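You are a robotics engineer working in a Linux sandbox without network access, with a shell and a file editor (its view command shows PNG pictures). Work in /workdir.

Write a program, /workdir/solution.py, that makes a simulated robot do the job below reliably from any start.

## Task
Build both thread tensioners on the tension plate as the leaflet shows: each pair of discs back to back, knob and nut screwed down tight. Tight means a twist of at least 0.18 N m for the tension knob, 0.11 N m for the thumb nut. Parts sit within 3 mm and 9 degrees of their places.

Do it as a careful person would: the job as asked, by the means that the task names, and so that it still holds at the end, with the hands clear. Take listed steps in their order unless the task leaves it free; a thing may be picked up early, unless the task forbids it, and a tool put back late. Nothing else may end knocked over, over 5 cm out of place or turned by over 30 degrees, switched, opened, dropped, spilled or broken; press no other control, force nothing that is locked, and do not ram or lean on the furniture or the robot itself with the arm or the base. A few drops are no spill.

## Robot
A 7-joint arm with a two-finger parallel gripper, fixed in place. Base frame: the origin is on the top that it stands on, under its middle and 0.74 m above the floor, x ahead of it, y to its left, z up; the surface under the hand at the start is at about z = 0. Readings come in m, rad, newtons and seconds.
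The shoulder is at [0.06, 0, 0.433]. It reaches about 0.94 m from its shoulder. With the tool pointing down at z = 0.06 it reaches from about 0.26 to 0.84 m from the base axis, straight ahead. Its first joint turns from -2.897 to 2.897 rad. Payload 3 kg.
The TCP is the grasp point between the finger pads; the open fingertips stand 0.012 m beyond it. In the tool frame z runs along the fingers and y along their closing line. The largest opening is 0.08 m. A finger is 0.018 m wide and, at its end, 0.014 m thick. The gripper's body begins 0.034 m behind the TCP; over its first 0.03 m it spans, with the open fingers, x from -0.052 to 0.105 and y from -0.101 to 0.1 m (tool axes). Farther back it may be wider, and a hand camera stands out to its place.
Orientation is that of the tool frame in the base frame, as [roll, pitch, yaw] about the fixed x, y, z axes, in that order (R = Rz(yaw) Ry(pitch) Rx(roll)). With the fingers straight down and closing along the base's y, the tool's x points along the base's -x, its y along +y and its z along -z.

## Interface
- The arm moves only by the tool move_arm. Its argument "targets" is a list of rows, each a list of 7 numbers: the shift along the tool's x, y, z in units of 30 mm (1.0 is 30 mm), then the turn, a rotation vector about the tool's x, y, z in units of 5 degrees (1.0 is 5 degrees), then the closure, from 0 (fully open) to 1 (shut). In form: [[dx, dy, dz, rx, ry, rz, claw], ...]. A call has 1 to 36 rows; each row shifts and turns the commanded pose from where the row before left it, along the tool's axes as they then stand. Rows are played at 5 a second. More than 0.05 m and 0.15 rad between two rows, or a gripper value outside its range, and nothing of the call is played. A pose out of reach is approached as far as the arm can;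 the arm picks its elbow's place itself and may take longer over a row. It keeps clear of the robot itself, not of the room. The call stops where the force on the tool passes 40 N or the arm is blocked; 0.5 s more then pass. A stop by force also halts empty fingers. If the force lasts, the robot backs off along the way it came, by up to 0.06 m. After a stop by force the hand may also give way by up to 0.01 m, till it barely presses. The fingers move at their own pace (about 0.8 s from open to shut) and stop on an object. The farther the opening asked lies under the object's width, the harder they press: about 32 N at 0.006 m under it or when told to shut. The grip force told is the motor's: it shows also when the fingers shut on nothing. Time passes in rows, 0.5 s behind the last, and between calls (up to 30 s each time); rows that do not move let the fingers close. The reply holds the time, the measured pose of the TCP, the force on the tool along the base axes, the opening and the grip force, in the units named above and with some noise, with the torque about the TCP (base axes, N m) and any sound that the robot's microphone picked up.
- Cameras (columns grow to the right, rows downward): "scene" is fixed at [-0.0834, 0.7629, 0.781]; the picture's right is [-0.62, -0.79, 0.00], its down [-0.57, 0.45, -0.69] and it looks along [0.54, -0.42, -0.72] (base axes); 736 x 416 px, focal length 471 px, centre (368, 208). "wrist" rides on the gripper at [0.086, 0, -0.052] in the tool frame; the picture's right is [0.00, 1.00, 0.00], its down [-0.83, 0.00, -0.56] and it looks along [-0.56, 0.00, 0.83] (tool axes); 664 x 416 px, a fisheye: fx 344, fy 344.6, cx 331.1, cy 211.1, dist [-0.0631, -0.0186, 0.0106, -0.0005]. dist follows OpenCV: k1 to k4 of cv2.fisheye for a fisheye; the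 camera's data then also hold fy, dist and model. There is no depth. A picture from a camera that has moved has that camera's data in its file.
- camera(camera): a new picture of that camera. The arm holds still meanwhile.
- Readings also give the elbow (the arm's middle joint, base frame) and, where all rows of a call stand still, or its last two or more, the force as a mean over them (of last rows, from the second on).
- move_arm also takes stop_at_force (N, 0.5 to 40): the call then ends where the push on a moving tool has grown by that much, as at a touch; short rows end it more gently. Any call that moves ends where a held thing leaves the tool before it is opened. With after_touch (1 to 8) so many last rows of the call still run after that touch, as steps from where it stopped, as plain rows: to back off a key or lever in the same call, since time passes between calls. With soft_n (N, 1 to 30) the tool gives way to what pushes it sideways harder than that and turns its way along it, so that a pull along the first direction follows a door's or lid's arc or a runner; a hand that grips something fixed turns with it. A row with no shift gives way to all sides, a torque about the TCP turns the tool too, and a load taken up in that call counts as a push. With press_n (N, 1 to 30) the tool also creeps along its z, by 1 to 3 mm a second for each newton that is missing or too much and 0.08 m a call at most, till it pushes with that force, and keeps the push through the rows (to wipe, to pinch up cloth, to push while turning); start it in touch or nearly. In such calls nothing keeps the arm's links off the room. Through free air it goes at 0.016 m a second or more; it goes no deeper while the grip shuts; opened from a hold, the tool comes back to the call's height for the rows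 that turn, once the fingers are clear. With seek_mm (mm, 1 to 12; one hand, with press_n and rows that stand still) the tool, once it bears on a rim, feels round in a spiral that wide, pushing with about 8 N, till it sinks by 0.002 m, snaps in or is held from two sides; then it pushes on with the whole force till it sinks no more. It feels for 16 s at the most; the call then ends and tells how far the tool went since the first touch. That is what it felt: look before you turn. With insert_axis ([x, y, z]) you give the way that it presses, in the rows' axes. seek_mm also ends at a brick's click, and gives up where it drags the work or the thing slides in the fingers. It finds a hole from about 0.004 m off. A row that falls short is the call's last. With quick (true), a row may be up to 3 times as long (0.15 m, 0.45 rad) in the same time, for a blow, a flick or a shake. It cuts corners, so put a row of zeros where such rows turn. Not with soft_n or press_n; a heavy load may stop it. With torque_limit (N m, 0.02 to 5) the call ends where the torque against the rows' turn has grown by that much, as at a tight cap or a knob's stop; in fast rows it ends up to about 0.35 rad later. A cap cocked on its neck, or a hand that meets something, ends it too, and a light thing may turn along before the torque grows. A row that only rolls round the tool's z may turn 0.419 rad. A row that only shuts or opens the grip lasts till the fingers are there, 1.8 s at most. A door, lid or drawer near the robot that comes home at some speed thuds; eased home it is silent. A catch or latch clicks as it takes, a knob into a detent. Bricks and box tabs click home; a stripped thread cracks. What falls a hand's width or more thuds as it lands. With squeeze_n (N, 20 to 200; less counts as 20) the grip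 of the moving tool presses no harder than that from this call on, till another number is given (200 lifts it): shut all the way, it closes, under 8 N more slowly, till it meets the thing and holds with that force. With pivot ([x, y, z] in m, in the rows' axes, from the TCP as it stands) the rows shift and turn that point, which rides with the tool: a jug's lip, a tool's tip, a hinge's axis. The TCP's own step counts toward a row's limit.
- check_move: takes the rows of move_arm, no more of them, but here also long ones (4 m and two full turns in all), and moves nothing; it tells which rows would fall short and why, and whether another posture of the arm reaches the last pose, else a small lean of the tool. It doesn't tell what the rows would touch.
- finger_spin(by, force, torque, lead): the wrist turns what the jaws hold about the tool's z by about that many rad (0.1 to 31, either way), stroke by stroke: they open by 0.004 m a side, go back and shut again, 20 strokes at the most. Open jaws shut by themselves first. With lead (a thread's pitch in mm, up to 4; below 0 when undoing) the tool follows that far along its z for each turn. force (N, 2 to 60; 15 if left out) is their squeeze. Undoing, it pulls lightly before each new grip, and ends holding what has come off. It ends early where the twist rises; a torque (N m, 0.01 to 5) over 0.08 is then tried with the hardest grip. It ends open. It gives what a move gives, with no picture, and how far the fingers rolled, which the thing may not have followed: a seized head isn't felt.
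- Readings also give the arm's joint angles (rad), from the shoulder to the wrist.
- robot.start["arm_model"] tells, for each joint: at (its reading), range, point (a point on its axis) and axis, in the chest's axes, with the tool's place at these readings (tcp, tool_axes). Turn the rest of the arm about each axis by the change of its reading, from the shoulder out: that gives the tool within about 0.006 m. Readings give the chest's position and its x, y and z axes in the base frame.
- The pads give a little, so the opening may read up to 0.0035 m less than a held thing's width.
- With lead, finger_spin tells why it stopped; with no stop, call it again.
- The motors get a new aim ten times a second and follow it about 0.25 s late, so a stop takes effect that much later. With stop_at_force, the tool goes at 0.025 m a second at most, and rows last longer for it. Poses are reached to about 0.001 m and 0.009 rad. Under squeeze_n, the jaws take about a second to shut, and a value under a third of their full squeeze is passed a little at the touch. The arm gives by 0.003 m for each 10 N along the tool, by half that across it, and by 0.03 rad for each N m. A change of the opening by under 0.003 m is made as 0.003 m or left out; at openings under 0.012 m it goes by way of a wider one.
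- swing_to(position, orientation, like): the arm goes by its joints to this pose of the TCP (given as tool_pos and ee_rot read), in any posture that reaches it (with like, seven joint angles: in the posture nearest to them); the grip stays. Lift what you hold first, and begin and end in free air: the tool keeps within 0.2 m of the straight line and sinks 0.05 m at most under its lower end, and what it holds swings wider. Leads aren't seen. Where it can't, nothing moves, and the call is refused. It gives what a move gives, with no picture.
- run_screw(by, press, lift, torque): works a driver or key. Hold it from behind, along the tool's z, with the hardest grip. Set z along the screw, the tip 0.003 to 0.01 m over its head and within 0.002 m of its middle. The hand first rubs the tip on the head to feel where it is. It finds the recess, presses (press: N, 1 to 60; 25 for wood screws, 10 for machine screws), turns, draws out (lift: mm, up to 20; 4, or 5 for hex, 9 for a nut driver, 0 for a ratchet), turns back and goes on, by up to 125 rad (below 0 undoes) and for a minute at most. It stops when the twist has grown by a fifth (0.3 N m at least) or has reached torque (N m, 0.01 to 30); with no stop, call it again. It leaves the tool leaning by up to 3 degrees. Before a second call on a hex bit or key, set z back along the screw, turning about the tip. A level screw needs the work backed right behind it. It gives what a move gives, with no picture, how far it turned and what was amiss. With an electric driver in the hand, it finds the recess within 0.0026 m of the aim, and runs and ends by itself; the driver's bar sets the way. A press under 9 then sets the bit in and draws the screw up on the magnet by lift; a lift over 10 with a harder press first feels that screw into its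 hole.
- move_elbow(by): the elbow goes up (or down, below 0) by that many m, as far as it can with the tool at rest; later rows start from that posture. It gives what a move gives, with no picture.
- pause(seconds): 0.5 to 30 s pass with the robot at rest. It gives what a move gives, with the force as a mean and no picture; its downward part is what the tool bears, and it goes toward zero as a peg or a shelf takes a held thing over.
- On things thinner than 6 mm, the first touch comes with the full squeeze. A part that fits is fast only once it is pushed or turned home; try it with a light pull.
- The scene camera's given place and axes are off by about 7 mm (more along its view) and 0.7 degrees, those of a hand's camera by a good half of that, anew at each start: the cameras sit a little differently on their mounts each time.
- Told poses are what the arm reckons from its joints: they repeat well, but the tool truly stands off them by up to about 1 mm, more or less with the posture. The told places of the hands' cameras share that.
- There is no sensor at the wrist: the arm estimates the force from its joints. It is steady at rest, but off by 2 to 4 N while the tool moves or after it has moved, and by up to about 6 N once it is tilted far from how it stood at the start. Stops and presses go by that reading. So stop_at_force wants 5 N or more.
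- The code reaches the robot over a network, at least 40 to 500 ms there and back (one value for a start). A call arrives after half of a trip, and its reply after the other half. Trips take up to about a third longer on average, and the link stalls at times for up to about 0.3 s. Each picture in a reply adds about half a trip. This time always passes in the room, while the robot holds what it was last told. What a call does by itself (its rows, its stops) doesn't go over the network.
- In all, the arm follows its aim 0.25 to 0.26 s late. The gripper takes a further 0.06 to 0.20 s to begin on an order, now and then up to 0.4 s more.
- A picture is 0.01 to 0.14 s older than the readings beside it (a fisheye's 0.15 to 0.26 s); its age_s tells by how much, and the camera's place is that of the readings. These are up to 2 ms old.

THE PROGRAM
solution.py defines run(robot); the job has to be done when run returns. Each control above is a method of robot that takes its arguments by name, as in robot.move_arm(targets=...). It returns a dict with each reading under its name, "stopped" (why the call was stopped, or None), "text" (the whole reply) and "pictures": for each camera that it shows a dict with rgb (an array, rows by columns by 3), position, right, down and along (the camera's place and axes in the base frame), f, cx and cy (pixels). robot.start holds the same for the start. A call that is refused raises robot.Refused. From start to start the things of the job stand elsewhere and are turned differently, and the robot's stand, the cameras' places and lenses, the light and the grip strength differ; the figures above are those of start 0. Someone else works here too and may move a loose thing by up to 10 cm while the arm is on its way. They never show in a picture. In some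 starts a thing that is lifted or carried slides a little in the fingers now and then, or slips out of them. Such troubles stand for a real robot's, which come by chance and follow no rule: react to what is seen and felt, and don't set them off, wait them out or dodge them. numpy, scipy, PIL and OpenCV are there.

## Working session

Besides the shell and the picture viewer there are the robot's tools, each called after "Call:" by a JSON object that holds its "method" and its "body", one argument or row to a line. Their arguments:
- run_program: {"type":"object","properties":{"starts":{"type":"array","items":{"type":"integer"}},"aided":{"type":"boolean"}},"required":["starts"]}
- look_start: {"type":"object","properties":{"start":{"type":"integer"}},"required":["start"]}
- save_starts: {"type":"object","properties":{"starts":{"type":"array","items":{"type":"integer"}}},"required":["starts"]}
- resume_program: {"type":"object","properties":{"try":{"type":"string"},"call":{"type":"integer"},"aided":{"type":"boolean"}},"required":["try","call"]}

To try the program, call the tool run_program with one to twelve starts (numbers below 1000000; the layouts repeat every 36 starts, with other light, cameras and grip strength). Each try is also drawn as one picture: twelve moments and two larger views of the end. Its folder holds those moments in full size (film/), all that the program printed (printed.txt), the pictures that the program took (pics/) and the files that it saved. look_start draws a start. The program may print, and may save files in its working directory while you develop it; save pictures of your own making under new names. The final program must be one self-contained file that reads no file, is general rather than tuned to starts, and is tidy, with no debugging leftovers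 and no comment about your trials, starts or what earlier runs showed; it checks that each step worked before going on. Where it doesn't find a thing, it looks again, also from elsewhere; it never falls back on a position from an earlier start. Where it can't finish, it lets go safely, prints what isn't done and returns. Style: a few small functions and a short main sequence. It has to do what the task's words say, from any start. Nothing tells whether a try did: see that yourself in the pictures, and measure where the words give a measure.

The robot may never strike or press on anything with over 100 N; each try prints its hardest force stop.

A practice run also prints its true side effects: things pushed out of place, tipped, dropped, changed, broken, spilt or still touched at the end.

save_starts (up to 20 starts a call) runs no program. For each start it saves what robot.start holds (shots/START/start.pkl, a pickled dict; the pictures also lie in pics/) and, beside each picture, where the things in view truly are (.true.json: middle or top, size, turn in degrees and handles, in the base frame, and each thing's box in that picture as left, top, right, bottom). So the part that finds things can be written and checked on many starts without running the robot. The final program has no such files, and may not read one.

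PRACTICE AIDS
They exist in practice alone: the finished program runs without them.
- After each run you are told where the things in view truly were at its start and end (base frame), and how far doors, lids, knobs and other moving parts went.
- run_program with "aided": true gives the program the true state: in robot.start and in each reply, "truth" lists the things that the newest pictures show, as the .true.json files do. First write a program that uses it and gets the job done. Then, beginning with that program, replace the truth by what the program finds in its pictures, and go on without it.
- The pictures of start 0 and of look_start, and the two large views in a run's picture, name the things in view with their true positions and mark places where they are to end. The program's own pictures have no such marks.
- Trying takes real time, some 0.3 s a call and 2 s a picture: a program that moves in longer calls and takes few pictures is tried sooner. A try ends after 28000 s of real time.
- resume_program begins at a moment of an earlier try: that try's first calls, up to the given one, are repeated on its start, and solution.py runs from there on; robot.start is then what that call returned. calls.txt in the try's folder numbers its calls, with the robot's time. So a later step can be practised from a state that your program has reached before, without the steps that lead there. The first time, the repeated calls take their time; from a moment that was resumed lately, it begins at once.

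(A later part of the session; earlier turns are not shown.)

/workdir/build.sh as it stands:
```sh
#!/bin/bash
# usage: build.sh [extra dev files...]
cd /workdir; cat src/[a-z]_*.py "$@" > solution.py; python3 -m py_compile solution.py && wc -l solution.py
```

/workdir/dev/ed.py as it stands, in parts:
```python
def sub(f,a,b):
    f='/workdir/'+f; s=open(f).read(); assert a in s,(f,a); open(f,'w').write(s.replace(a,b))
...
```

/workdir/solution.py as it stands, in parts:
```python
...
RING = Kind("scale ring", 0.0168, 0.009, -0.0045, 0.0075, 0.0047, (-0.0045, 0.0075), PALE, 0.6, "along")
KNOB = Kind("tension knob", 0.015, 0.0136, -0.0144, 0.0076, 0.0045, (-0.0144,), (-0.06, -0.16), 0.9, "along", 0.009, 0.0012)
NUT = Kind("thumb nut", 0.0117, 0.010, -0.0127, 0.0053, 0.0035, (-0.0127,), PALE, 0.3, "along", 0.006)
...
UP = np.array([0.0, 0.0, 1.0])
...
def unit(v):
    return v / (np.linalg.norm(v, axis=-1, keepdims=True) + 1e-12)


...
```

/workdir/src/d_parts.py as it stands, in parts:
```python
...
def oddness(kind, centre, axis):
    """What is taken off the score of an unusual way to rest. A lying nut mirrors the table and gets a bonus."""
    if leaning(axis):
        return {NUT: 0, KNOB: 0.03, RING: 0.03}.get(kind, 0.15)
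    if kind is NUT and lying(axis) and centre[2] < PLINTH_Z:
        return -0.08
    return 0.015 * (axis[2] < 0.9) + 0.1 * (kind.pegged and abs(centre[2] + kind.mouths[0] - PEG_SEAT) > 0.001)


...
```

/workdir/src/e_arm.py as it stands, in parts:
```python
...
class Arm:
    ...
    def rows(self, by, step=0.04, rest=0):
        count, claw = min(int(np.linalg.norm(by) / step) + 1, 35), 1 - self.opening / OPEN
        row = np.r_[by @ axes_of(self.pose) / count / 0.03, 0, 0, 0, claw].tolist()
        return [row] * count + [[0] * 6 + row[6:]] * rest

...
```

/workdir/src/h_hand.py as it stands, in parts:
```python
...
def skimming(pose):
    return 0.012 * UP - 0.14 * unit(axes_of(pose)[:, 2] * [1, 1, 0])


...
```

```bash
cd /workdir && cat src/e_arm.py src/f_setup.py
```

```text
# ---------------------------------------------------------------- the room around the arm

def link_frames(joints):
    """The places and axes of the tool, the forearm's end and the elbow, for rows of joint angles."""
    upper = Rotation.from_euler("ZYZ", joints[:, :3])
    fore = upper * Rotation.from_euler("Y", joints[:, 3:4])
    wrist = fore * Rotation.from_euler("Z", joints[:, 4:5])
    knuckle = wrist * Rotation.from_euler("Y", joints[:, 5:6])
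    tool = knuckle * Rotation.from_euler("Z", joints[:, 6:])
    elbow = SHOULDER + upper.apply(UPPER_ARM)
    end = elbow + fore.apply(FOREARM)
    return (end + knuckle.apply(HAND), tool.as_matrix()), (end, wrist.as_matrix()), (elbow, fore.as_matrix())


def postures(poses):
    """Elbow-up joint angles for each pose, with the wrist swung to many sides; nan if out of range."""
    swing = np.tile(WRIST_SWINGS, len(poses))[:, None]
    poses = np.repeat(poses, len(WRIST_SWINGS), 0)
    tool = axes_of(poses)
    z, out = tool[:, :, 2], poses[:, :3] - SHOULDER
    x = unit(np.cross(np.cross(UP, out - HAND[2] * z), z))
    x = np.cos(swing) * x + np.sin(swing) * np.cross(z, x)
    knuckle = Rotation.from_matrix(np.stack([x, np.cross(z, x), z], -1))
    wx, wy, wz = (knuckle.inv().apply(out) - HAND).T
    a, b = np.linalg.norm([UPPER_ARM, FOREARM], axis=1)
    side = np.sign(np.cos(swing[:, 0]))
    with np.errstate(invalid="ignore"):
        q4 = np.arccos((wx ** 2 + wy ** 2 + wz ** 2 - a * a - b * b) / (2 * a * b))
        q4 += np.arcsin(UPPER_ARM[0] / a) - np.arcsin(FOREARM[0] / b)
        along = FOREARM[2] + UPPER_ARM[0] * np.sin(q4) + UPPER_ARM[2] * np.cos(q4)
        q6 = -np.arctan2(wx, wz) - side * np.arccos(along / np.hypot(wx, wz))
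    q5 = np.arctan2(wy, -wx * np.cos(q6) - wz * np.sin(q6))
    q7 = np.arctan2(-(tool[:, :, 1] * x).sum(1), (tool[:, :, 0] * x).sum(1))
    upper = (knuckle * Rotation.from_euler("YZY", -np.nan_to_num(np.c_[q6, q5, q4], nan=1))).as_matrix()
    lean = np.sign(-upper[:, 2, 0])
    joints = np.c_[np.arctan2(lean * upper[:, 1, 2], lean * upper[:, 0, 2]), lean * np.arccos(upper[:, 2, 2]),
                   np.arctan2(lean * upper[:, 2, 1], -lean * upper[:, 2, 0]), q4, q5, q6, q7]
    joints = JOINTS_LOW + (joints - JOINTS_LOW) % (2 * np.pi)
    joints[~(joints < JOINTS_HIGH).all(1)] = np.nan
    return joints.reshape(-1, len(WRIST_SWINGS), 7)


def hand_balls(opening):
    """Balls [x, y, z, radius] in the tool's axes that stand for the fingers, hand and cameras."""
    half = opening / 2
    finger = np.vstack([lattice(np.linspace(-0.0092, 0.0092, 5), half + np.linspace(0, 0.014, 5), [0.012, -0.006], [0]),
                        [0, half + 0.016, -0.026, 0.012]])
    return np.vstack([finger, finger * [1, -1, 1, 1],
                      lattice([-0.009, 0.009], np.linspace(-0.09, 0.09, 13), [-0.047], [0.013]),
                      lattice([0], np.linspace(-0.078, 0.078, 7), [-0.078], [0.028]),
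                      lattice([-0.046], [-0.018, 0, 0.018], [-0.05, -0.07, -0.09], [0.008]),
                      [[-0.032, 0, -0.062, 0.02], [0.095, 0, -0.063, 0.027], [0.06, 0, -0.085, 0.02]],
                      [[0, 0, -0.13, 0.052], [-0.065, 0, -0.125, 0.035], [0, 0, -0.18, 0.06], [0, 0, -0.24, 0.06]]])


def bulk(part):
    """Upright cylinders [x, y, top, radius] that enclose a part."""
    kind, top = part.kind, part.centre[2] + reach_down(part.kind, -part.axis)
    return [[*(part.centre + along * part.axis)[:2], top, kind.radius + 0.001]
            for along in ((0.7 * kind.bottom, 0, 0.7 * kind.top) if part.axis[2] < 0.999 else (0,))]


class Room:
    """What is known to stand on the table."""

    def __init__(self):
        self.plate = self.leaflet = None
        self.rise, self.boards, self.eased = 0, [], False
        self.loose, self.mounted, self.last_seen = {}, {}, {}

    def tip(self, post):
        return to_world(self.plate, [post.along, 0, post.top + self.rise])

    def slabs(self):
        """The plate with its tabs and the peg boards, as (footing, half sizes, top)."""
        plate = [(SHEET_HALF, SHEET_Z), (PLINTH_HALF, PLINTH_Z), (TABS_HALF, TABS_Z)] * (self.plate is not None)
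        return [(self.plate, *slab) for slab in plate] + [(board, BOARD_HALF + 0.0015, BOARD_Z) for board in self.boards]

    def floor(self, points):
        """The height of the surface under points."""
        return np.max([top * (from_slab(footing, half, 1, points) < 0) for footing, half, top in self.slabs()], 0)

    def from_tall(self, points, underside=0.07):
        """The distance from the robot's stand, the leaflet and the wall."""
        stand = box_distance(points, [-0.21, -0.135, underside], [0.145, 0.213, 0.1])
        column = np.maximum(np.linalg.norm(points[..., :2] - [0.04, 0], axis=-1) - 0.098, points[..., 2] - 0.3)
        if self.leaflet is None:
            return np.minimum(column, points[..., 2] - LEAFLET_TOP)
        local = to_local(self.leaflet, points)
        ahead = local @ unit(np.array([0, -LEAFLET_TOP, LEAFLET_LEAN]))
        hollow = np.minimum.reduce([-ahead - 0.006, local[..., 2] - 0.02, abs(local[..., 0]) - STRUT_HALF])
        around = box_distance(local, [-LEAFLET_HALF, 0, -1], [LEAFLET_HALF, 0.2, LEAFLET_TOP])
        leaflet = np.maximum.reduce([ahead, hollow, around])
        return np.minimum.reduce([stand, column, leaflet - 0.008, WALL_BEHIND_PLATE - to_local(self.plate, points)[..., 1]])

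    def from_floor(self, points):
        return np.minimum.reduce([points[..., 2]] + [from_slab(*slab, points) for slab in self.slabs()])

    def uprights(self):
        """Cylinders [x, y, top, radius] for the thread guide and the posts with all that is on them."""
        rows = [[*to_world(self.plate, GUIDE_TOP), 0.006]] + [bulk(part) for part in self.mounted.values()]
        for post in (MAIN, PRE):
            rows += [[*self.tip(post), post.radius - 0.001], [*self.tip(post)[:2], BOSS_Z, post.boss_radius]]
        return np.vstack(rows)

    def from_things(self, points, pegs=True, least_score=-1):
        """The distance from the parts, pegs, posts and the thread guide."""
        if self.plate is None:
            return points[..., 2]
        things = [self.uprights()] + [bulk(part) for part in self.loose.values() if part.score > least_score]
        for board in self.boards * pegs:
            things += [[*peg, 0.006] for peg in to_world(board, lattice(*PEG_ROWS, [PEG_TOP]))]
        distance = np.full(points.shape[:-1], 1.0)
        low = points[..., 2] < 0.16
        px, py, pz = points[low].T
        distance[low] = reduce(np.minimum, (np.maximum(np.sqrt((px - x) ** 2 + (py - y) ** 2) - radius, pz - top)
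                                            for x, y, top, radius in np.vstack(things)))
        return distance

    def clearance(self, places, axes, balls):
        """For each placing of the balls, their least gap to what is known here."""
        points = places[:, None] + balls[:, :3] @ axes.swapaxes(1, 2)
        distance = np.minimum.reduce([self.from_tall(points), self.from_floor(points), self.from_things(points)])
        return (distance - balls[:, 3]).min(1)

    def forearm_clearance(self, joints):
        _, wrist, elbow = link_frames(joints)
        return np.minimum(self.clearance(*wrist, FOREARM_BALLS), self.clearance(*elbow, ELBOW_BALLS))

    def in_sight(self, eyes, points):
        """Whether the stand, the leaflet and the plate with its posts leave the lines of sight free."""
        free, rays = True, eyes - points
        for share in np.linspace(0.15, 0.9, 11) ** 2:
            way = points + share * rays
            free = free & (self.from_tall(way, 0) > 0.002) & (from_slab(self.plate, PLINTH_HALF, PLINTH_Z, way) > 0)
        (px, py, pz), (dx, dy, dz) = np.moveaxis(points, -1, 0), np.moveaxis(rays + 1e-9, -1, 0)
        for x, y, top, radius in self.uprights():
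            share = np.clip(((x - px) * dx + (y - py) * dy) / (dx * dx + dy * dy), 0, np.maximum((top - pz) / dz, 0))
            free &= np.hypot(px + share * dx - x, py + share * dy - y) > radius + 0.002
        return free


# ---------------------------------------------------------------- moving

def refuges(joints):
    """Postures back along the tool and above it, some of them upright and in the middle of the arm's reach."""
    (place,), (axes,) = link_frames(joints[None])[0]
    pose, out = pose_from(place, axes), place[:2] - SHOULDER[:2]
    middle = SHOULDER[:2] + unit(out) * np.clip(np.linalg.norm(out), 0.34, 0.66)
    poses = [shifted(pose, -0.08 * axes[:, 2]), shifted(pose, 0.07 * np.r_[unit(middle - place[:2]), 1])]
    for height in np.unique(np.maximum([0.14, 0.22, 0.34], place[2])):
        poses += [np.r_[place[:2], height, pose[3:]], np.r_[middle, height, pose[3], 0, 0]]
    return [choices[np.nanargmin(abs(choices - joints).sum(1))]
            for choices in postures(np.array(poses)) if not np.isnan(choices).all()]


class Arm:
    """The robot's controls in poses, kept clear of the room."""

    def __init__(self, robot):
        self.robot, self.state, self.room = robot, robot.start, Room()
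        self.opening, self.hold, self.way, self.unreached = OPEN, None, None, []
        self.mount, self.white, self.lookout = np.zeros(6), np.zeros(2), None

    @property
    def pose(self):
        return pose_from(self.state["tool_pos"], Rotation.from_euler("xyz", self.state["ee_rot"]).as_matrix())

    @property
    def joints(self):
        return np.array(self.state["joint angles"])

    def rows(self, by, step=0.04, rest=0):
        count, claw = min(int(np.linalg.norm(by) / step) + 1, 35), 1 - self.opening / OPEN
        row = np.r_[by @ axes_of(self.pose) / count / 0.03, 0, 0, 0, claw].tolist()
        return [row] * count + [[0] * 6 + row[6:]] * rest

    def can_shift(self, by):
        return "would fall short" not in self.robot.check_move(targets=self.rows(by, 0.015))

    def shift(self, by, step=0.02, rest=0, touch=None):
        """Moves the tool in a straight line. With touch (N), tells whether that push ended the move."""
        options = {"stop_at_force": touch} if touch else {}
        self.state = self.robot.move_arm(targets=self.rows(by, step, rest), **options)
        if self.state["stopped"] and not touch:
            raise Trouble(self.state["stopped"])
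        return bool(self.state["stopped"])

    def toss(self, by, opening):
        """Moves the tool briskly and opens the fingers once it is under way."""
        first = self.rows(by, 0.075)[0]
        self.opening = opening
        self.state = self.robot.move_arm(targets=[first] + self.rows(by, 0.075)[1:], quick=True)

    def settle(self, place, within=0.0003):
        """Takes out what is left of the error in the tool's place, unless something is in the way."""
        for _ in range(5):
            error = place - self.pose[:3]
            if np.linalg.norm(error * [1, 1, 0.4]) < within or np.linalg.norm(self.state["force"]) > 13:
                break
            self.shift(error)

    def jaws(self, opening):
        """Sets the opening (0 shuts) and gives the width reached."""
        self.opening = min(opening, OPEN)
        self.shift(np.zeros(3), rest=1)
        return self.state["width"]

    def gaps(self, joints):
        """For each posture, the least gap between the hand or forearm and the room."""
        balls = hand_balls(self.state["width"])
        if self.hold:
            balls = np.vstack([balls, [*self.hold.centre, max(self.hold.kind.radius, -self.hold.kind.bottom)]])
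        return np.minimum(self.room.forearm_clearance(joints), self.room.clearance(*link_frames(joints)[0], balls))

    def ranked(self, poses, costs, gap, balls):
        """The poses that are in reach and leave the gap, as (index, joints), the cheapest first."""
        gaps = self.room.clearance(poses[:, :3], axes_of(poses), balls)
        free, costs = np.flatnonzero(gaps > gap), costs + 0.002 / np.maximum(gaps - min(gap - CLEAR, 0), CLEAR)
        if not len(free):
            return []
        joints = postures(poses[free])
        good = ~np.isnan(joints[..., 0])
        strain = np.full(good.shape, np.inf)
        if good.any():
            q = joints[good]
            slack = np.minimum(q - JOINTS_LOW, JOINTS_HIGH - q).min(1)
            room = self.room.forearm_clearance(q)
            strain[good] = (0.3 * abs(q[:, 2]) + 0.15 * abs(q[:, 4]) ** 3 + 0.04 * abs(q - self.joints).max(1)
                            + 2 * np.maximum(0.15 - slack, 0) + 10 * np.maximum(0.03 - room, 0)
                            + np.where(room > 0.005, 0, np.inf))
        total = costs[free] + strain.min(1)
        return [(free[i], joints[i, strain[i].argmin()]) for i in np.argsort(total) if np.isfinite(total[i])]

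    def swing_time(self, start, end, margin):
        """A measure of how long the swing between two postures takes; inf if it is not clear."""
        path = np.linspace(start, end, int(abs(end - start) @ [25, 25, 15, 15, 8, 8, 6]) + 3)
        places = link_frames(path)[0][0]
        stray = np.linalg.norm(places - np.linspace(places[0], places[-1], len(path)), axis=1).max()
        sag = places[[0, -1], 2].min() - places[:, 2].min()
        clear = stray < 0.17 and sag < 0.035 and self.gaps(path).min() > margin
        return 1 + abs(end - start).max() if clear else np.inf

    def swing(self, joints):
        """Swings to a posture, or shifts there if the robot will not swing; tells whether it could."""
        (place,), (axes,) = link_frames(joints[None])[0]
        try:
            self.state = self.robot.swing_to(position=place.tolist(), like=joints.tolist(),
                                             orientation=Rotation.from_matrix(axes).as_euler("xyz").tolist())
        except self.robot.Refused:
            straight = abs(axes - axes_of(self.pose)).max() < 0.02 and abs(joints - self.joints)[4] < 1
            if not (straight and self.can_shift(place - self.pose[:3])):
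                return False
            self.shift(place - self.pose[:3], 0.015)
        if self.state["stopped"]:
            raise Trouble(self.state["stopped"])
        return True

    def go(self, goal):
        """Goes to a posture clear of the room, by a detour if need be; tells whether there was a way."""
        stops, at = [self.joints, goal], 0
        now, then = self.gaps(np.array(stops))
        margin = min(0.015, now - 0.003, max(then - 0.003, 0))
        if np.isfinite(self.swing_time(*stops, margin)) and self.swing(goal):
            return True
        here, there = refuges(self.joints), refuges(goal)
        stops += here + there + [(here[-1] + there[-1]) / 2]
        axes = link_frames(np.array(stops))[0][1]
        turning = abs(axes[:, None] - axes).max((2, 3)) > 0.02
        times = np.array([[self.swing_time(a, b, margin) if i < j else np.inf for j, b in enumerate(stops)]
                          for i, a in enumerate(stops)])
        for _ in range(14):
            onward = shortest_path(times, directed=False, indices=1, return_predecessors=True)[1][at]
            if onward < 0:
                break
            if self.swing(stops[onward]):
                at = onward
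            else:
                refused = np.isin(range(len(stops)), [at, onward])
                times += 10 * turning * (refused[:, None] | refused)
                times[np.outer(refused, refused)] = np.inf
        return at == 1

    def picture(self):
        self.state = self.robot.pause(seconds=0.5)
        picture = self.robot.camera(camera="wrist")["pictures"]["wrist"]
        return View(picture, self.pose, self.state["width"], self.mount)

    def look_at(self, point, distance, headings=None, elevation=1.3):
        """A picture of the point from about that distance and elevation, near one of the headings."""
        if self.opening < OPEN:
            self.jaws(OPEN)
        heading, pitch, aside, scale = lattice(HEADINGS, [0, 0.3, 0.6], [-0.3, 0, 0.15], [1, 1.25, 1.6]).T
        poses = np.c_[np.zeros((len(pitch), 3)), heading, pitch, 0 * pitch]
        axes = axes_of(poses)
        rays = np.einsum("nij,nj->ni", axes @ CAMERA_AXES, np.c_[0 * aside, np.sin(aside), np.cos(aside)])
        eyes = point - rays * distance * scale[:, None]
        poses[:, :3] = eyes - axes @ CAMERA_PLACE
        costs = abs(np.arcsin(-rays[:, 2]) - elevation) + 0.5 * abs(aside) + 0.3 * pitch + scale
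        if headings is not None:
            costs += 0.7 * np.arccos(np.cos(heading[:, None] - headings).max(1))
        if self.room.leaflet is not None:
            around = lattice([-0.008, 0.008], [-0.008, 0.008], [-0.008]) + point
            costs += 3 * np.mean(~self.room.in_sight(eyes[:, None], around), 1) + 3 * ~self.room.in_sight(eyes, point)
        for _, joints in self.ranked(poses, costs, 0.018, hand_balls(OPEN))[:12]:
            if self.go(joints):
                return self.picture()
        raise Trouble("there is no clear way to look there")


# ---------------------------------------------------------------- getting to know the place

def plate_outline(view, plate, rise, with_posts):
    pieces, eye = [rectangle(SHEET_HALF, SHEET_Z)], to_local(plate, view.place)
    for post in (MAIN, PRE)[:2 * with_posts]:
        foot, neck, tip = (np.array([post.along, 0, z]) for z in (SHEET_Z, BOSS_Z, post.top - CHAMFER))
        pieces += cylinder(eye, foot, neck, post.boss_radius)[:2] + cylinder(eye, neck, tip, post.radius)[::2]
    return placed_outline(plate, np.vstack(pieces) + [0, 0, rise, 0, 0, 0])


def pads_outline(view):
    """The edges of the dark finger pads."""
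    pieces = []
    for side in (-1, 1):
        inner, outer = side * (view.width / 2 + 0.0015), side * (view.width / 2 + PAD_THICK)
        corners = [[PAD_HALF, inner, PAD_END], [PAD_HALF, outer, PAD_END], [PAD_HALF, outer, PAD_START],
                   [-PAD_HALF, outer, PAD_START], [-PAD_HALF, inner, PAD_START]]
        pieces += [line(corners[i], corners[i + 1], 8) for i in (0, 1, 3)]
    outline = np.vstack(pieces)
    return np.c_[outline[:, :3] @ view.tool.T + view.pose[:3], outline[:, 3:] @ view.tool.T]


def face_leaflet(arm, leaflet):
    return arm.look_at(np.r_[leaflet[:2], 0], 0.45, [leaflet[2] + np.pi / 2])


def find_plate(arm):
    """Finds the plate and the leaflet roughly, from high up."""
    scene = View(arm.robot.camera(camera="scene")["pictures"]["scene"])
    guesses = [footing for _, footing in plate_guesses(scene, [0.35, 0], 0.6, 0.006)]
    for guess in guesses + [0.55 * np.array([np.cos(a), np.sin(a)]) for a in (0, 0.6, 1.2, -0.6, -1.2)]:
        with suppress(Trouble):
            view = arm.look_at(np.r_[guess[:2], SHEET_Z], 0.38, elevation=1.45)
            score, plate = plate_guesses(view, guess, 0.3, 0.003)[0]
            if score > 0.6:
                leaflet = find_leaflet([scene, view], plate)
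                views = [view, face_leaflet(arm, leaflet)]
                arm.room.leaflet = leaflet = find_leaflet([scene, *views], plate)
                arm.room.plate = plate + [0, 0, np.pi * (np.cos(leaflet[2] - plate[2]) < 0)]
                return views
    raise Trouble("the tension plate is not to be seen")


def measure_plate(arm):
    """Measures the plate's place, and with it how the hand camera sits, from several sides."""
    room, far_views = arm.room, find_plate(arm)
    centre = to_world(room.plate, [0, 0, BOSS_Z])
    outward = np.arctan2(centre[1], centre[0] - SHOULDER[0])
    views = [arm.look_at(centre, 0.16, [outward + twist], elevation)
             for twist, elevation in ((-1.5, 1.0), (-0.4, 1.5), (0.7, 1.0), (1.8, 1.3), (2.9, 1.0))]
    for view in views:
        view.pads = pads_outline(view)

    def model(view, numbers, with_posts):
        view.remount(numbers[:6])
        outline = plate_outline(view, numbers[6:9], numbers[9], with_posts)
        return np.vstack([outline, view.pads]), np.r_[view.shows(outline[:, :3]), np.ones(len(view.pads))]

    numbers = np.r_[arm.mount, room.plate, 0]
    spread = np.array([0.004] * 3 + [0.007] * 3 + [0.01, 0.01, 0.05, 0.001])
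    for with_posts, reaches in ((False, (24, 16, 10, 6, 4)), (True, (3, 2, 2))):
        numbers, share = fit_edges(views, partial(model, with_posts=with_posts), numbers, spread, reaches)
    if share < 0.6:
        raise Trouble("the plate could not be measured")
    arm.mount, room.plate, room.rise = numbers[:6], numbers[6:9], numbers[9]
    room.leaflet = refit_leaflet([view.remount(arm.mount) for view in far_views + views], room.leaflet)
    sheet = to_world(room.plate, lattice(np.linspace(-0.08, 0.08, 20), np.linspace(-0.033, 0.033, 9), [SHEET_Z]))
    arm.white = np.median(np.vstack([sample(view.tint, view.pixels(sheet))[view.shows(sheet), 1:] for view in views]), 0)


def well_seen(view, room, points):
    seen = view.shows(points) & (unit(view.place - points)[..., 2] > 0.6)
    seen[seen] = room.in_sight(view.place, points[seen])
    return seen


def overview(arm):
    """Pictures that together show the table around the plate about twice over."""
    room, views = arm.room, []
    points = to_world(room.plate, lattice(np.arange(-0.45, 0.46, 0.03), np.arange(-0.27, 0.22, 0.03), [0.03]))
    points = points[(apart(points, SHOULDER) < 0.9) & (room.from_tall(points, 0) > 0.015)]
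    near = np.exp(-(apart(points[:, None], points) / 0.12) ** 2)
    need = np.ones(len(points))
    for _ in range(15):
        gain = need * (near @ need) / (1 + apart(points, arm.pose))
        if gain.max() < 0.4:
            break
        need *= 1 - 0.7 * near[gain.argmax()] ** 4
        with suppress(Trouble):
            views.append(arm.look_at(points[gain.argmax()], 0.28 if gain.max() > 3 else 0.2))
            need[np.all([well_seen(views[-1], room, points + aside)
                         for aside in lattice([-0.01, 0.01], [-0.01, 0.01], [0])], 0)] *= 0.15
    if not views:
        raise Trouble("there is no clear way to look around")
    return views
```

```bash
cd /workdir && ls runs | tail -20; ls runs/038* | head -30; cat dev/ed.py; cat dev/names.py
```

```text
036_start201
036_start214
036_start215
036_start219
037_start201
037_start203
037_start213
037_start219
038_start201
038_start203
038_start213
038_start219
039_start201
039_start203
039_start213
039_start219
040_start201
040_start203
040_start213
040_start219
runs/038_start201:
calls.txt
film
film.png
log.txt
meta.pkl
pics
printed.txt
solution.py
swings.npy

runs/038_start203:
calls.txt
film
film.png
log.txt
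meta.pkl
pics
printed.txt
solution.py
swings.npy

runs/038_start213:
calls.txt
film
film.png
log.txt
meta.pkl
pics
printed.txt
def sub(f,a,b):
    f='/workdir/'+f; s=open(f).read(); assert a in s,(f,a); open(f,'w').write(s.replace(a,b))
def between(f,a,b,new):
    f='/workdir/'+f; s=open(f).read(); i=s.index(a); j=s.index(b,i) if b else len(s); open(f,'w').write(s[:i]+new+s[j:])
import ast,builtins,sys
src=open('/workdir/solution.py').read(); t=ast.parse(src)
defs={n.id for n in ast.walk(t) if isinstance(n,ast.Name) and not isinstance(n.ctx,ast.Load)}|{n.name for n in ast.walk(t) if isinstance(n,(ast.FunctionDef,ast.ClassDef,ast.ExceptHandler))}|{n.arg for n in ast.walk(t) if isinstance(n,ast.arg)}|{(n.asname or n.name) for n in ast.walk(t) if isinstance(n,ast.alias)}
used={n.id for n in ast.walk(t) if isinstance(n,ast.Name) and isinstance(n.ctx,ast.Load)}; attrs={n.attr for n in ast.walk(t) if isinstance(n,ast.Attribute)}
print('undefined',used-defs-set(dir(builtins))); print('unused',defs-used-attrs); print('long',[i+1 for i,l in enumerate(src.split('\n')) if len(l)>125][:30])
```

```bash
cd /workdir && grep -n -A6 "def toss" runs/038_start201/solution.py; grep -n -A2 "def skimming" runs/038_start201/solution.py; grep -n -A12 "def tip_over" runs/038_start201/solution.py; grep -n -A9 "def tippings" runs/038_start201/solution.py
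```

```text
780:    def toss(self, by, opening):
781-        """Moves the tool briskly and opens the fingers once it is under way."""
782-        first = self.rows(by, 0.049)[0]
783-        self.opening = opening
784-        self.state = self.robot.move_arm(targets=[first] + self.rows(by, 0.049)[1:])
785-
786-    def settle(self, place, within=0.0003):
1346:def tip_over(arm, choices):
1347-    """Lets the held part go on its side. A flat one is let go on the move, so that it trips over its rim."""
1348-    way, kind = hover(arm, choices), arm.hold.kind
1349-    arm.shift(-way.back, 0.004, touch=9)
1350-    if flat(kind):
1351-        arm.room.last_seen[kind] = way.pose[:3] + 0.4 * way.back * [1, 1, -1]
1352-        arm.toss(way.back, grip_width(arm.hold) + 2 * LEEWAY)
1353-        arm.hold = arm.way = None
1354-    else:
1355-        let_go(arm)
1356-
1357-
1358-def nudge(arm, spots, by):
1206:def tippings(arm, hold):
1207-    """The ways to set the held part down at a tilt, to fall a quarter turn nearer to upright, and to leave low."""
1208-    level = upright_pitch(hold)
1209-    tilts = np.radians([100, 103, 106] if upside_down(in_room(hold.pose, hold).axis) else [50])
1210-    for rise, tilt in product((0.001, 0.005), tilts):
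1211-        centres = free_spots(arm.room) + (reach_down(hold.kind, axis_of(tilt, 0)) + rise) * UP
1212-        poses = placings(hold, centres, HEADINGS, level - np.copysign(tilt, level))
1213-        yield from ways(arm, poses, np.zeros(len(poses)), grip_width(hold),
1214-                        lambda pose: 0.02 * UP - 0.14 * unit(axes_of(pose)[:, 2] * [1, 1, 0]))
1215-
```

```bash
cd /workdir && export OMP_NUM_THREADS=1 && python3 - <<'E'
import sys; sys.path.insert(0,'dev')
from ed import *
sub('src/e_arm.py','first = self.rows(by, 0.075)[0]','first = self.rows(by, 0.049)[0]')
sub('src/e_arm.py','[first] + self.rows(by, 0.075)[1:], quick=True)','[first] + self.rows(by, 0.049)[1:])')
sub('src/h_hand.py','return 0.012 * UP - 0.14 * unit(','return 0.02 * UP - 0.14 * unit(')
sub('src/d_parts.py','return {NUT: 0, KNOB: 0.03, RING: 0.03}.get(kind, 0.15)','return 0.04 if kind in (NUT, KNOB, RING) else 0.15')
E
grep -n -A4 "^def oddness" bak/clean35.py; ./build.sh; python3 dev/names.py; cp solution.py bak/clean41.py; grep -n "truth\|open(\|pickle\|imwrite" solution.py
```

```text
445:def oddness(kind, centre, axis):
446-    """What is taken off the score of an unusual way to rest. A lying nut mirrors the table and gets a bonus."""
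447-    if leaning(axis):
448-        return 0.03 if kind is RING else 0.15
449-    if kind is NUT and lying(axis) and centre[2] < PLINTH_Z:
1578 solution.py
undefined set()
unused {None, '__init__', 'run', '_'}
long []
```

Call:
{"method": "run_program", "body": {
  "starts": [220,221,222,223,224,252,253]
}}

```text
start 220: the program ran to its end; ended at 895 s after 468 calls; force stops 0; side effects: none; picture: runs/041_start220/film.png
truly, at the start (base frame, m): felt washer middle [0.275, 0.227, 0.021], turned -162.0 degrees; large tension disc middle [0.406, 0.269, 0.017], turned -162.0 degrees; large tension disc middle [0.654, 0.194, 0.021], turned 180.0 degrees; pressure collar middle [0.319, 0.315, 0.023], turned -162.0 degrees; large coil spring middle [0.825, 0.282, 0.008], turned 78.0 degrees; scale ring middle [0.234, 0.171, 0.006], turned -122.0 degrees; small tension disc middle [0.723, 0.124, 0.017], turned 180.0 degrees; small tension disc middle [0.385, 0.336, 0.021], turned -162.0 degrees; small coil spring middle [0.591, 0.214, 0.012], turned -166.0 degrees; tension knob middle [0.18, 0.095, 0.011], turned 33.0 degrees; thumb nut middle [0.667, 0.307, 0.009], turned -56.0 degrees; leaflet middle [0.544, -0.019, 0.133], turned 180.0 degrees
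truly, at the end (base frame, m): large tension disc middle [0.44, 0.165, 0.044], turned -177.0 degrees; large tension disc middle [0.44, 0.165, 0.05], turned -150.0 degrees; pressure collar middle [0.44, 0.165, 0.054], turned 169.0 degrees; scale ring middle [0.44, 0.164, 0.08], turned -122.0 degrees; small tension disc middle [0.52, 0.165, 0.039], turned -75.0 degrees; small tension disc middle [0.52, 0.165, 0.045], turned -179.0 degrees; small coil spring middle [0.52, 0.165, 0.056], turned -166.0 degrees; tension knob middle [0.44, 0.165, 0.097], turned -146.0 degrees; thumb nut middle [0.52, 0.165, 0.077], turned -4.0 degrees; leaflet middle [0.544, -0.019, 0.133], turned 180.0 degrees; peg board middle [0.723, 0.159, 0.012], turned 180.0 degrees; peg board middle [0.33, 0.281, 0.012], turned -162.0 degrees
Both tensioners are built and tight.

start 221: the program ran to its end; ended at 1137 s after 532 calls; force stops 0; side effects: none; picture: runs/041_start221/film.png
truly, at the start (base frame, m): felt washer middle [0.229, -0.099, 0.021], turned -148.0 degrees; large tension disc middle [0.346, -0.025, 0.017], turned -148.0 degrees; large tension disc middle [0.573, 0.335, 0.021], turned -144.0 degrees; pressure collar middle [0.25, -0.003, 0.023], turned -148.0 degrees; large coil spring middle [0.809, 0.32, 0.008], turned -31.0 degrees; scale ring middle [0.335, -0.075, 0.012], turned -79.0 degrees; small tension disc middle [0.67, 0.319, 0.017], turned -144.0 degrees; small tension disc middle [0.309, 0.034, 0.021], turned -148.0 degrees; small coil spring middle [0.79, 0.226, 0.012], turned 53.0 degrees; tension knob middle [0.328, -0.263, 0.011], turned 79.0 degrees; thumb nut middle [0.511, 0.202, 0.009], turned 112.0 degrees; leaflet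 middle [0.624, -0.167, 0.133], turned -136.0 degrees; peg board middle [0.269, -0.032, 0.012], turned -148.0 degrees
truly, at the end (base frame, m): large tension disc middle [0.477, 0.075, 0.044], turned -103.0 degrees; large tension disc middle [0.477, 0.075, 0.05], turned 150.0 degrees; pressure collar middle [0.478, 0.074, 0.054], turned -104.0 degrees; scale ring middle [0.477, 0.074, 0.08], turned 9.0 degrees; small tension disc middle [0.534, 0.13, 0.039], turned 171.0 degrees; small tension disc middle [0.534, 0.13, 0.045], turned -135.0 degrees; small coil spring middle [0.534, 0.131, 0.056], turned 52.0 degrees; tension knob middle [0.477, 0.074, 0.097], turned 160.0 degrees; thumb nut middle [0.534, 0.131, 0.077], turned 131.0 degrees; peg board middle [0.65, 0.347, 0.012], turned -144.0 degrees; leaflet middle [0.624, -0.167, 0.133], turned -136.0 degrees; peg board middle [0.269, -0.032, 0.012], turned -148.0 degrees
Setback with the tension knob: the held thing left the tool; the commanded pose is now the measured one
Both tensioners are built and tight.

start 222: the program ran to its end; ended at 1302 s after 564 calls; force stops 0; side effects: none; picture: runs/041_start222/film.png
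truly, at the start (base frame, m): felt washer middle [0.175, -0.18, 0.021], turned -139.0 degrees; large tension disc middle [0.278, -0.089, 0.017], turned -139.0 degrees; large tension disc middle [0.38, 0.264, 0.021], turned -144.0 degrees; pressure collar middle [0.18, -0.082, 0.023], turned -139.0 degrees; large coil spring middle [0.573, 0.373, 0.008], turned 111.0 degrees; scale ring middle [0.288, -0.214, 0.006], turned 142.0 degrees; small tension disc middle [0.477, 0.249, 0.017], turned -144.0 degrees; small tension disc middle [0.232, -0.036, 0.021], turned -139.0 degrees; small coil spring middle [0.541, 0.33, 0.02], turned 160.0 degrees; tension knob middle [0.177, 0.121, 0.011], turned 128.0 degrees; thumb nut middle [0.657, 0.352, 0.009], turned 38.0 degrees; peg board middle [0.457, 0.277, 0.012], turned -144.0 degrees
truly, at the end (base frame, m): large tension disc middle [0.371, 0.039, 0.044], turned -63.0 degrees; large tension disc middle [0.371, 0.04, 0.05], turned -144.0 degrees; pressure collar middle [0.371, 0.039, 0.054], turned -139.0 degrees; scale ring middle [0.371, 0.039, 0.08], turned -110.0 degrees; small tension disc middle [0.428, 0.096, 0.039], turned -159.0 degrees; small tension disc middle [0.428, 0.096, 0.045], turned -93.0 degrees; small coil spring middle [0.428, 0.095, 0.056], turned 113.0 degrees; tension knob middle [0.371, 0.039, 0.097], turned 134.0 degrees; thumb nut middle [0.428, 0.096, 0.077], turned 61.0 degrees; leaflet middle [0.569, -0.048, 0.133], turned -140.0 degrees; peg board middle [0.457, 0.277, 0.012], turned -144.0 degrees; peg board middle [0.204, -0.108, 0.012], turned -139.0 degrees
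Both tensioners are built and tight.

start 223: the program ran to its end; ended at 1067 s after 466 calls; force stops 0; side effects: none; picture: runs/041_start223/film.png
truly, at the start (base frame, m): felt washer middle [0.21, 0.4, 0.021], turned 169.0 degrees; large tension disc middle [0.345, 0.372, 0.017], turned 169.0 degrees; large tension disc middle [0.692, 0.315, 0.021], turned 158.0 degrees; pressure collar middle [0.292, 0.455, 0.023], turned 169.0 degrees; large coil spring middle [0.594, 0.437, 0.008], turned -99.0 degrees; scale ring middle [0.351, 0.33, 0.011], turned 167.0 degrees; small tension disc middle [0.73, 0.224, 0.017], turned 158.0 degrees; small tension disc middle [0.359, 0.441, 0.021], turned 169.0 degrees; small coil spring middle [0.685, 0.391, 0.012], turned -125.0 degrees; tension knob middle [0.515, 0.444, 0.011], turned 28.0 degrees; thumb nut middle [0.666, 0.519, 0.009], turned -56.0 degrees; peg board middle [0.285, 0.42, 0.012], turned 169.0 degrees; leaflet middle [0.571, 0.019, 0.133], turned -176.0 degrees
truly, at the end (base frame, m): large tension disc middle [0.49, 0.315, 0.044], turned 139.0 degrees; large tension disc middle [0.49, 0.316, 0.05], turned 173.0 degrees; pressure collar middle [0.491, 0.314, 0.054], turned 123.0 degrees; scale ring middle [0.491, 0.314, 0.08], turned 117.0 degrees; small tension disc middle [0.571, 0.315, 0.039], turned 173.0 degrees; small tension disc middle [0.57, 0.315, 0.045], turned 168.0 degrees; small coil spring middle [0.571, 0.315, 0.056], turned -96.0 degrees; tension knob middle [0.49, 0.315, 0.097], turned 19.0 degrees; thumb nut middle [0.57, 0.315, 0.077], turned -12.0 degrees; peg board middle [0.743, 0.256, 0.012], turned 158.0 degrees; leaflet middle [0.571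, 0.019, 0.133], turned -176.0 degrees; peg board middle [0.285, 0.42, 0.012], turned 169.0 degrees
Both tensioners are built and tight.

start 224: the program ran to its end; ended at 868 s after 442 calls; force stops 0; side effects: none; picture: runs/041_start224/film.png
truly, at the start (base frame, m): felt washer middle [0.001, -0.304, 0.021], turned 143.0 degrees; large tension disc middle [0.111, -0.387, 0.017], turned 143.0 degrees; large tension disc middle [0.199, -0.645, 0.021], turned 133.0 degrees; pressure collar middle [0.098, -0.289, 0.023], turned 143.0 degrees; large coil spring middle [0.22, -0.748, 0.015], turned 84.0 degrees; scale ring middle [-0.002, -0.432, 0.008], turned 149.0 degrees; small tension disc middle [0.196, -0.743, 0.017], turned 133.0 degrees; small tension disc middle [0.153, -0.331, 0.021], turned 143.0 degrees; small coil spring middle [0.368, -0.643, 0.012], turned 23.0 degrees; tension knob middle [-0.129, -0.322, 0.011], turned 14.0 degrees; thumb nut middle [0.079, -0.627, 0.009], turned -41.0 degrees; leaflet middle [-0.113, -0.679, 0.133], turned 133.0 degrees; peg board middle [0.077, -0.317, 0.012], turned 143.0 degrees
truly, at the end (base frame, m): large tension disc middle [0.074, -0.478, 0.044], turned 143.0 degrees; large tension disc middle [0.074, -0.477, 0.05], turned 88.0 degrees; pressure collar middle [0.074, -0.478, 0.054], turned 159.0 degrees; scale ring middle [0.074, -0.477, 0.08], turned 154.0 degrees; small tension disc middle [0.13, -0.534, 0.039], turned 28.0 degrees; small tension disc middle [0.131, -0.534, 0.045], turned 128.0 degrees; small coil spring middle [0.13, -0.533, 0.056], turned 7.0 degrees; tension knob middle [0.074, -0.477, 0.097], turned -12.0 degrees; thumb nut middle [0.131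, -0.534, 0.077], turned -3.0 degrees; peg board middle [0.221, -0.719, 0.012], turned 133.0 degrees; leaflet middle [-0.113, -0.679, 0.133], turned 133.0 degrees; peg board middle [0.077, -0.317, 0.012], turned 143.0 degrees
Both tensioners are built and tight.

start 252: the program ran to its end; ended at 1266 s after 617 calls; force stops 0; side effects: none; picture: runs/041_start252/film.png
truly, at the start (base frame, m): felt washer middle [0.143, 0.426, 0.021], turned 160.0 degrees; large tension disc middle [0.273, 0.379, 0.017], turned 160.0 degrees; large tension disc middle [0.59, 0.338, 0.021], turned -175.0 degrees; pressure collar middle [0.232, 0.468, 0.023], turned 160.0 degrees; large coil spring middle [0.791, 0.265, 0.008], turned -12.0 degrees; scale ring middle [0.303, 0.261, 0.006], turned 80.0 degrees; small tension disc middle [0.665, 0.275, 0.017], turned -175.0 degrees; small tension disc middle [0.297, 0.445, 0.021], turned 160.0 degrees; small coil spring middle [0.578, 0.19, 0.012], turned 144.0 degrees; tension knob middle [0.191, 0.544, 0.015], turned -159.0 degrees; thumb nut middle [0.772, 0.439, 0.009], turned -47.0 degrees; leaflet middle [0.452, 0.046, 0.133], turned 174.0 degrees; peg board middle [0.22, 0.435, 0.012], turned 160.0 degrees; peg board middle [0.662, 0.31, 0.012], turned -175.0 degrees
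truly, at the end (base frame, m): felt washer middle [0.391, 0.315, 0.043], turned 138.0 degrees; large tension disc middle [0.364, 0.335, 0.031], turned 171.0 degrees; large tension disc middle [0.59, 0.338, 0.021], turned -175.0 degrees; pressure collar middle [0.232, 0.468, 0.023], turned 160.0 degrees; large coil spring middle [0.791, 0.265, 0.008], turned -12.0 degrees; scale ring middle [0.303, 0.261, 0.006], turned 80.0 degrees; small tension disc middle [0.47, 0.315, 0.039], turned -130.0 degrees; small tension disc middle [0.471, 0.315, 0.045], turned 132.0 degrees; small coil spring middle [0.47, 0.315, 0.056], turned 173.0 degrees; tension knob middle [0.424, 0.461, 0.015], turned -107.0 degrees; thumb nut middle [0.47, 0.315, 0.077], turned 33.0 degrees; peg board middle [0.662, 0.31, 0.012], turned -175.0 degrees; leaflet middle [0.452, 0.046, 0.133], turned 174.0 degrees; peg board middle [0.22, 0.435, 0.012], turned 160.0 degrees
Setback with the lower large disc: the held thing left the tool; the commanded pose is now the measured one
Setback with the lower large disc: the lower large disc is not to be seen
Not done: lower large disc, upper large disc, pressure collar, large spring, scale ring, tension knob.

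start 253: the program ran to its end; ended at 1250 s after 661 calls; force stops 0; side effects: none; picture: runs/041_start253/film.png
truly, at the start (base frame, m): felt washer middle [0.07, -0.301, 0.021], turned -144.0 degrees; large tension disc middle [0.183, -0.22, 0.017], turned -144.0 degrees; large tension disc middle [0.525, -0.296, 0.021], turned 179.0 degrees; pressure collar middle [0.086, -0.204, 0.023], turned -144.0 degrees; large coil spring middle [0.507, -0.18, 0.008], turned -4.0 degrees; scale ring middle [0.125, -0.384, 0.006], turned 110.0 degrees; small tension disc middle [0.593, -0.366, 0.017], turned 179.0 degrees; small tension disc middle [0.142, -0.164, 0.021], turned -144.0 degrees; small coil spring middle [0.431, -0.235, 0.012], turned -92.0 degrees; tension knob middle [0.076, -0.497, 0.011], turned -28.0 degrees; thumb nut middle [0.709, -0.319, 0.012], turned -112.0 degrees; peg board middle [0.593, -0.331, 0.012], turned 179.0 degrees; leaflet middle [0.427, -0.57, 0.133], turned -171.0 degrees; peg board middle [0.106, -0.232, 0.012], turned -144.0 degrees
truly, at the end (base frame, m): large tension disc middle [0.29, -0.285, 0.044], turned -145.0 degrees; large tension disc middle [0.289, -0.285, 0.05], turned 135.0 degrees; pressure collar middle [0.29, -0.285, 0.054], turned -102.0 degrees; scale ring middle [0.29, -0.286, 0.08], turned 155.0 degrees; small tension disc middle [0.37, -0.285, 0.039], turned 74.0 degrees; small tension disc middle [0.37, -0.285, 0.045], turned -88.0 degrees; small coil spring middle [0.37, -0.285, 0.056], turned -78.0 degrees; tension knob middle [0.29, -0.285, 0.097], turned 15.0 degrees; thumb nut middle [0.37, -0.285, 0.077], turned -87.0 degrees; peg board middle [0.593, -0.331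, 0.012], turned 179.0 degrees; leaflet middle [0.427, -0.57, 0.133], turned -171.0 degrees; peg board middle [0.106, -0.232, 0.012], turned -144.0 degrees
Both tensioners are built and tight.
```

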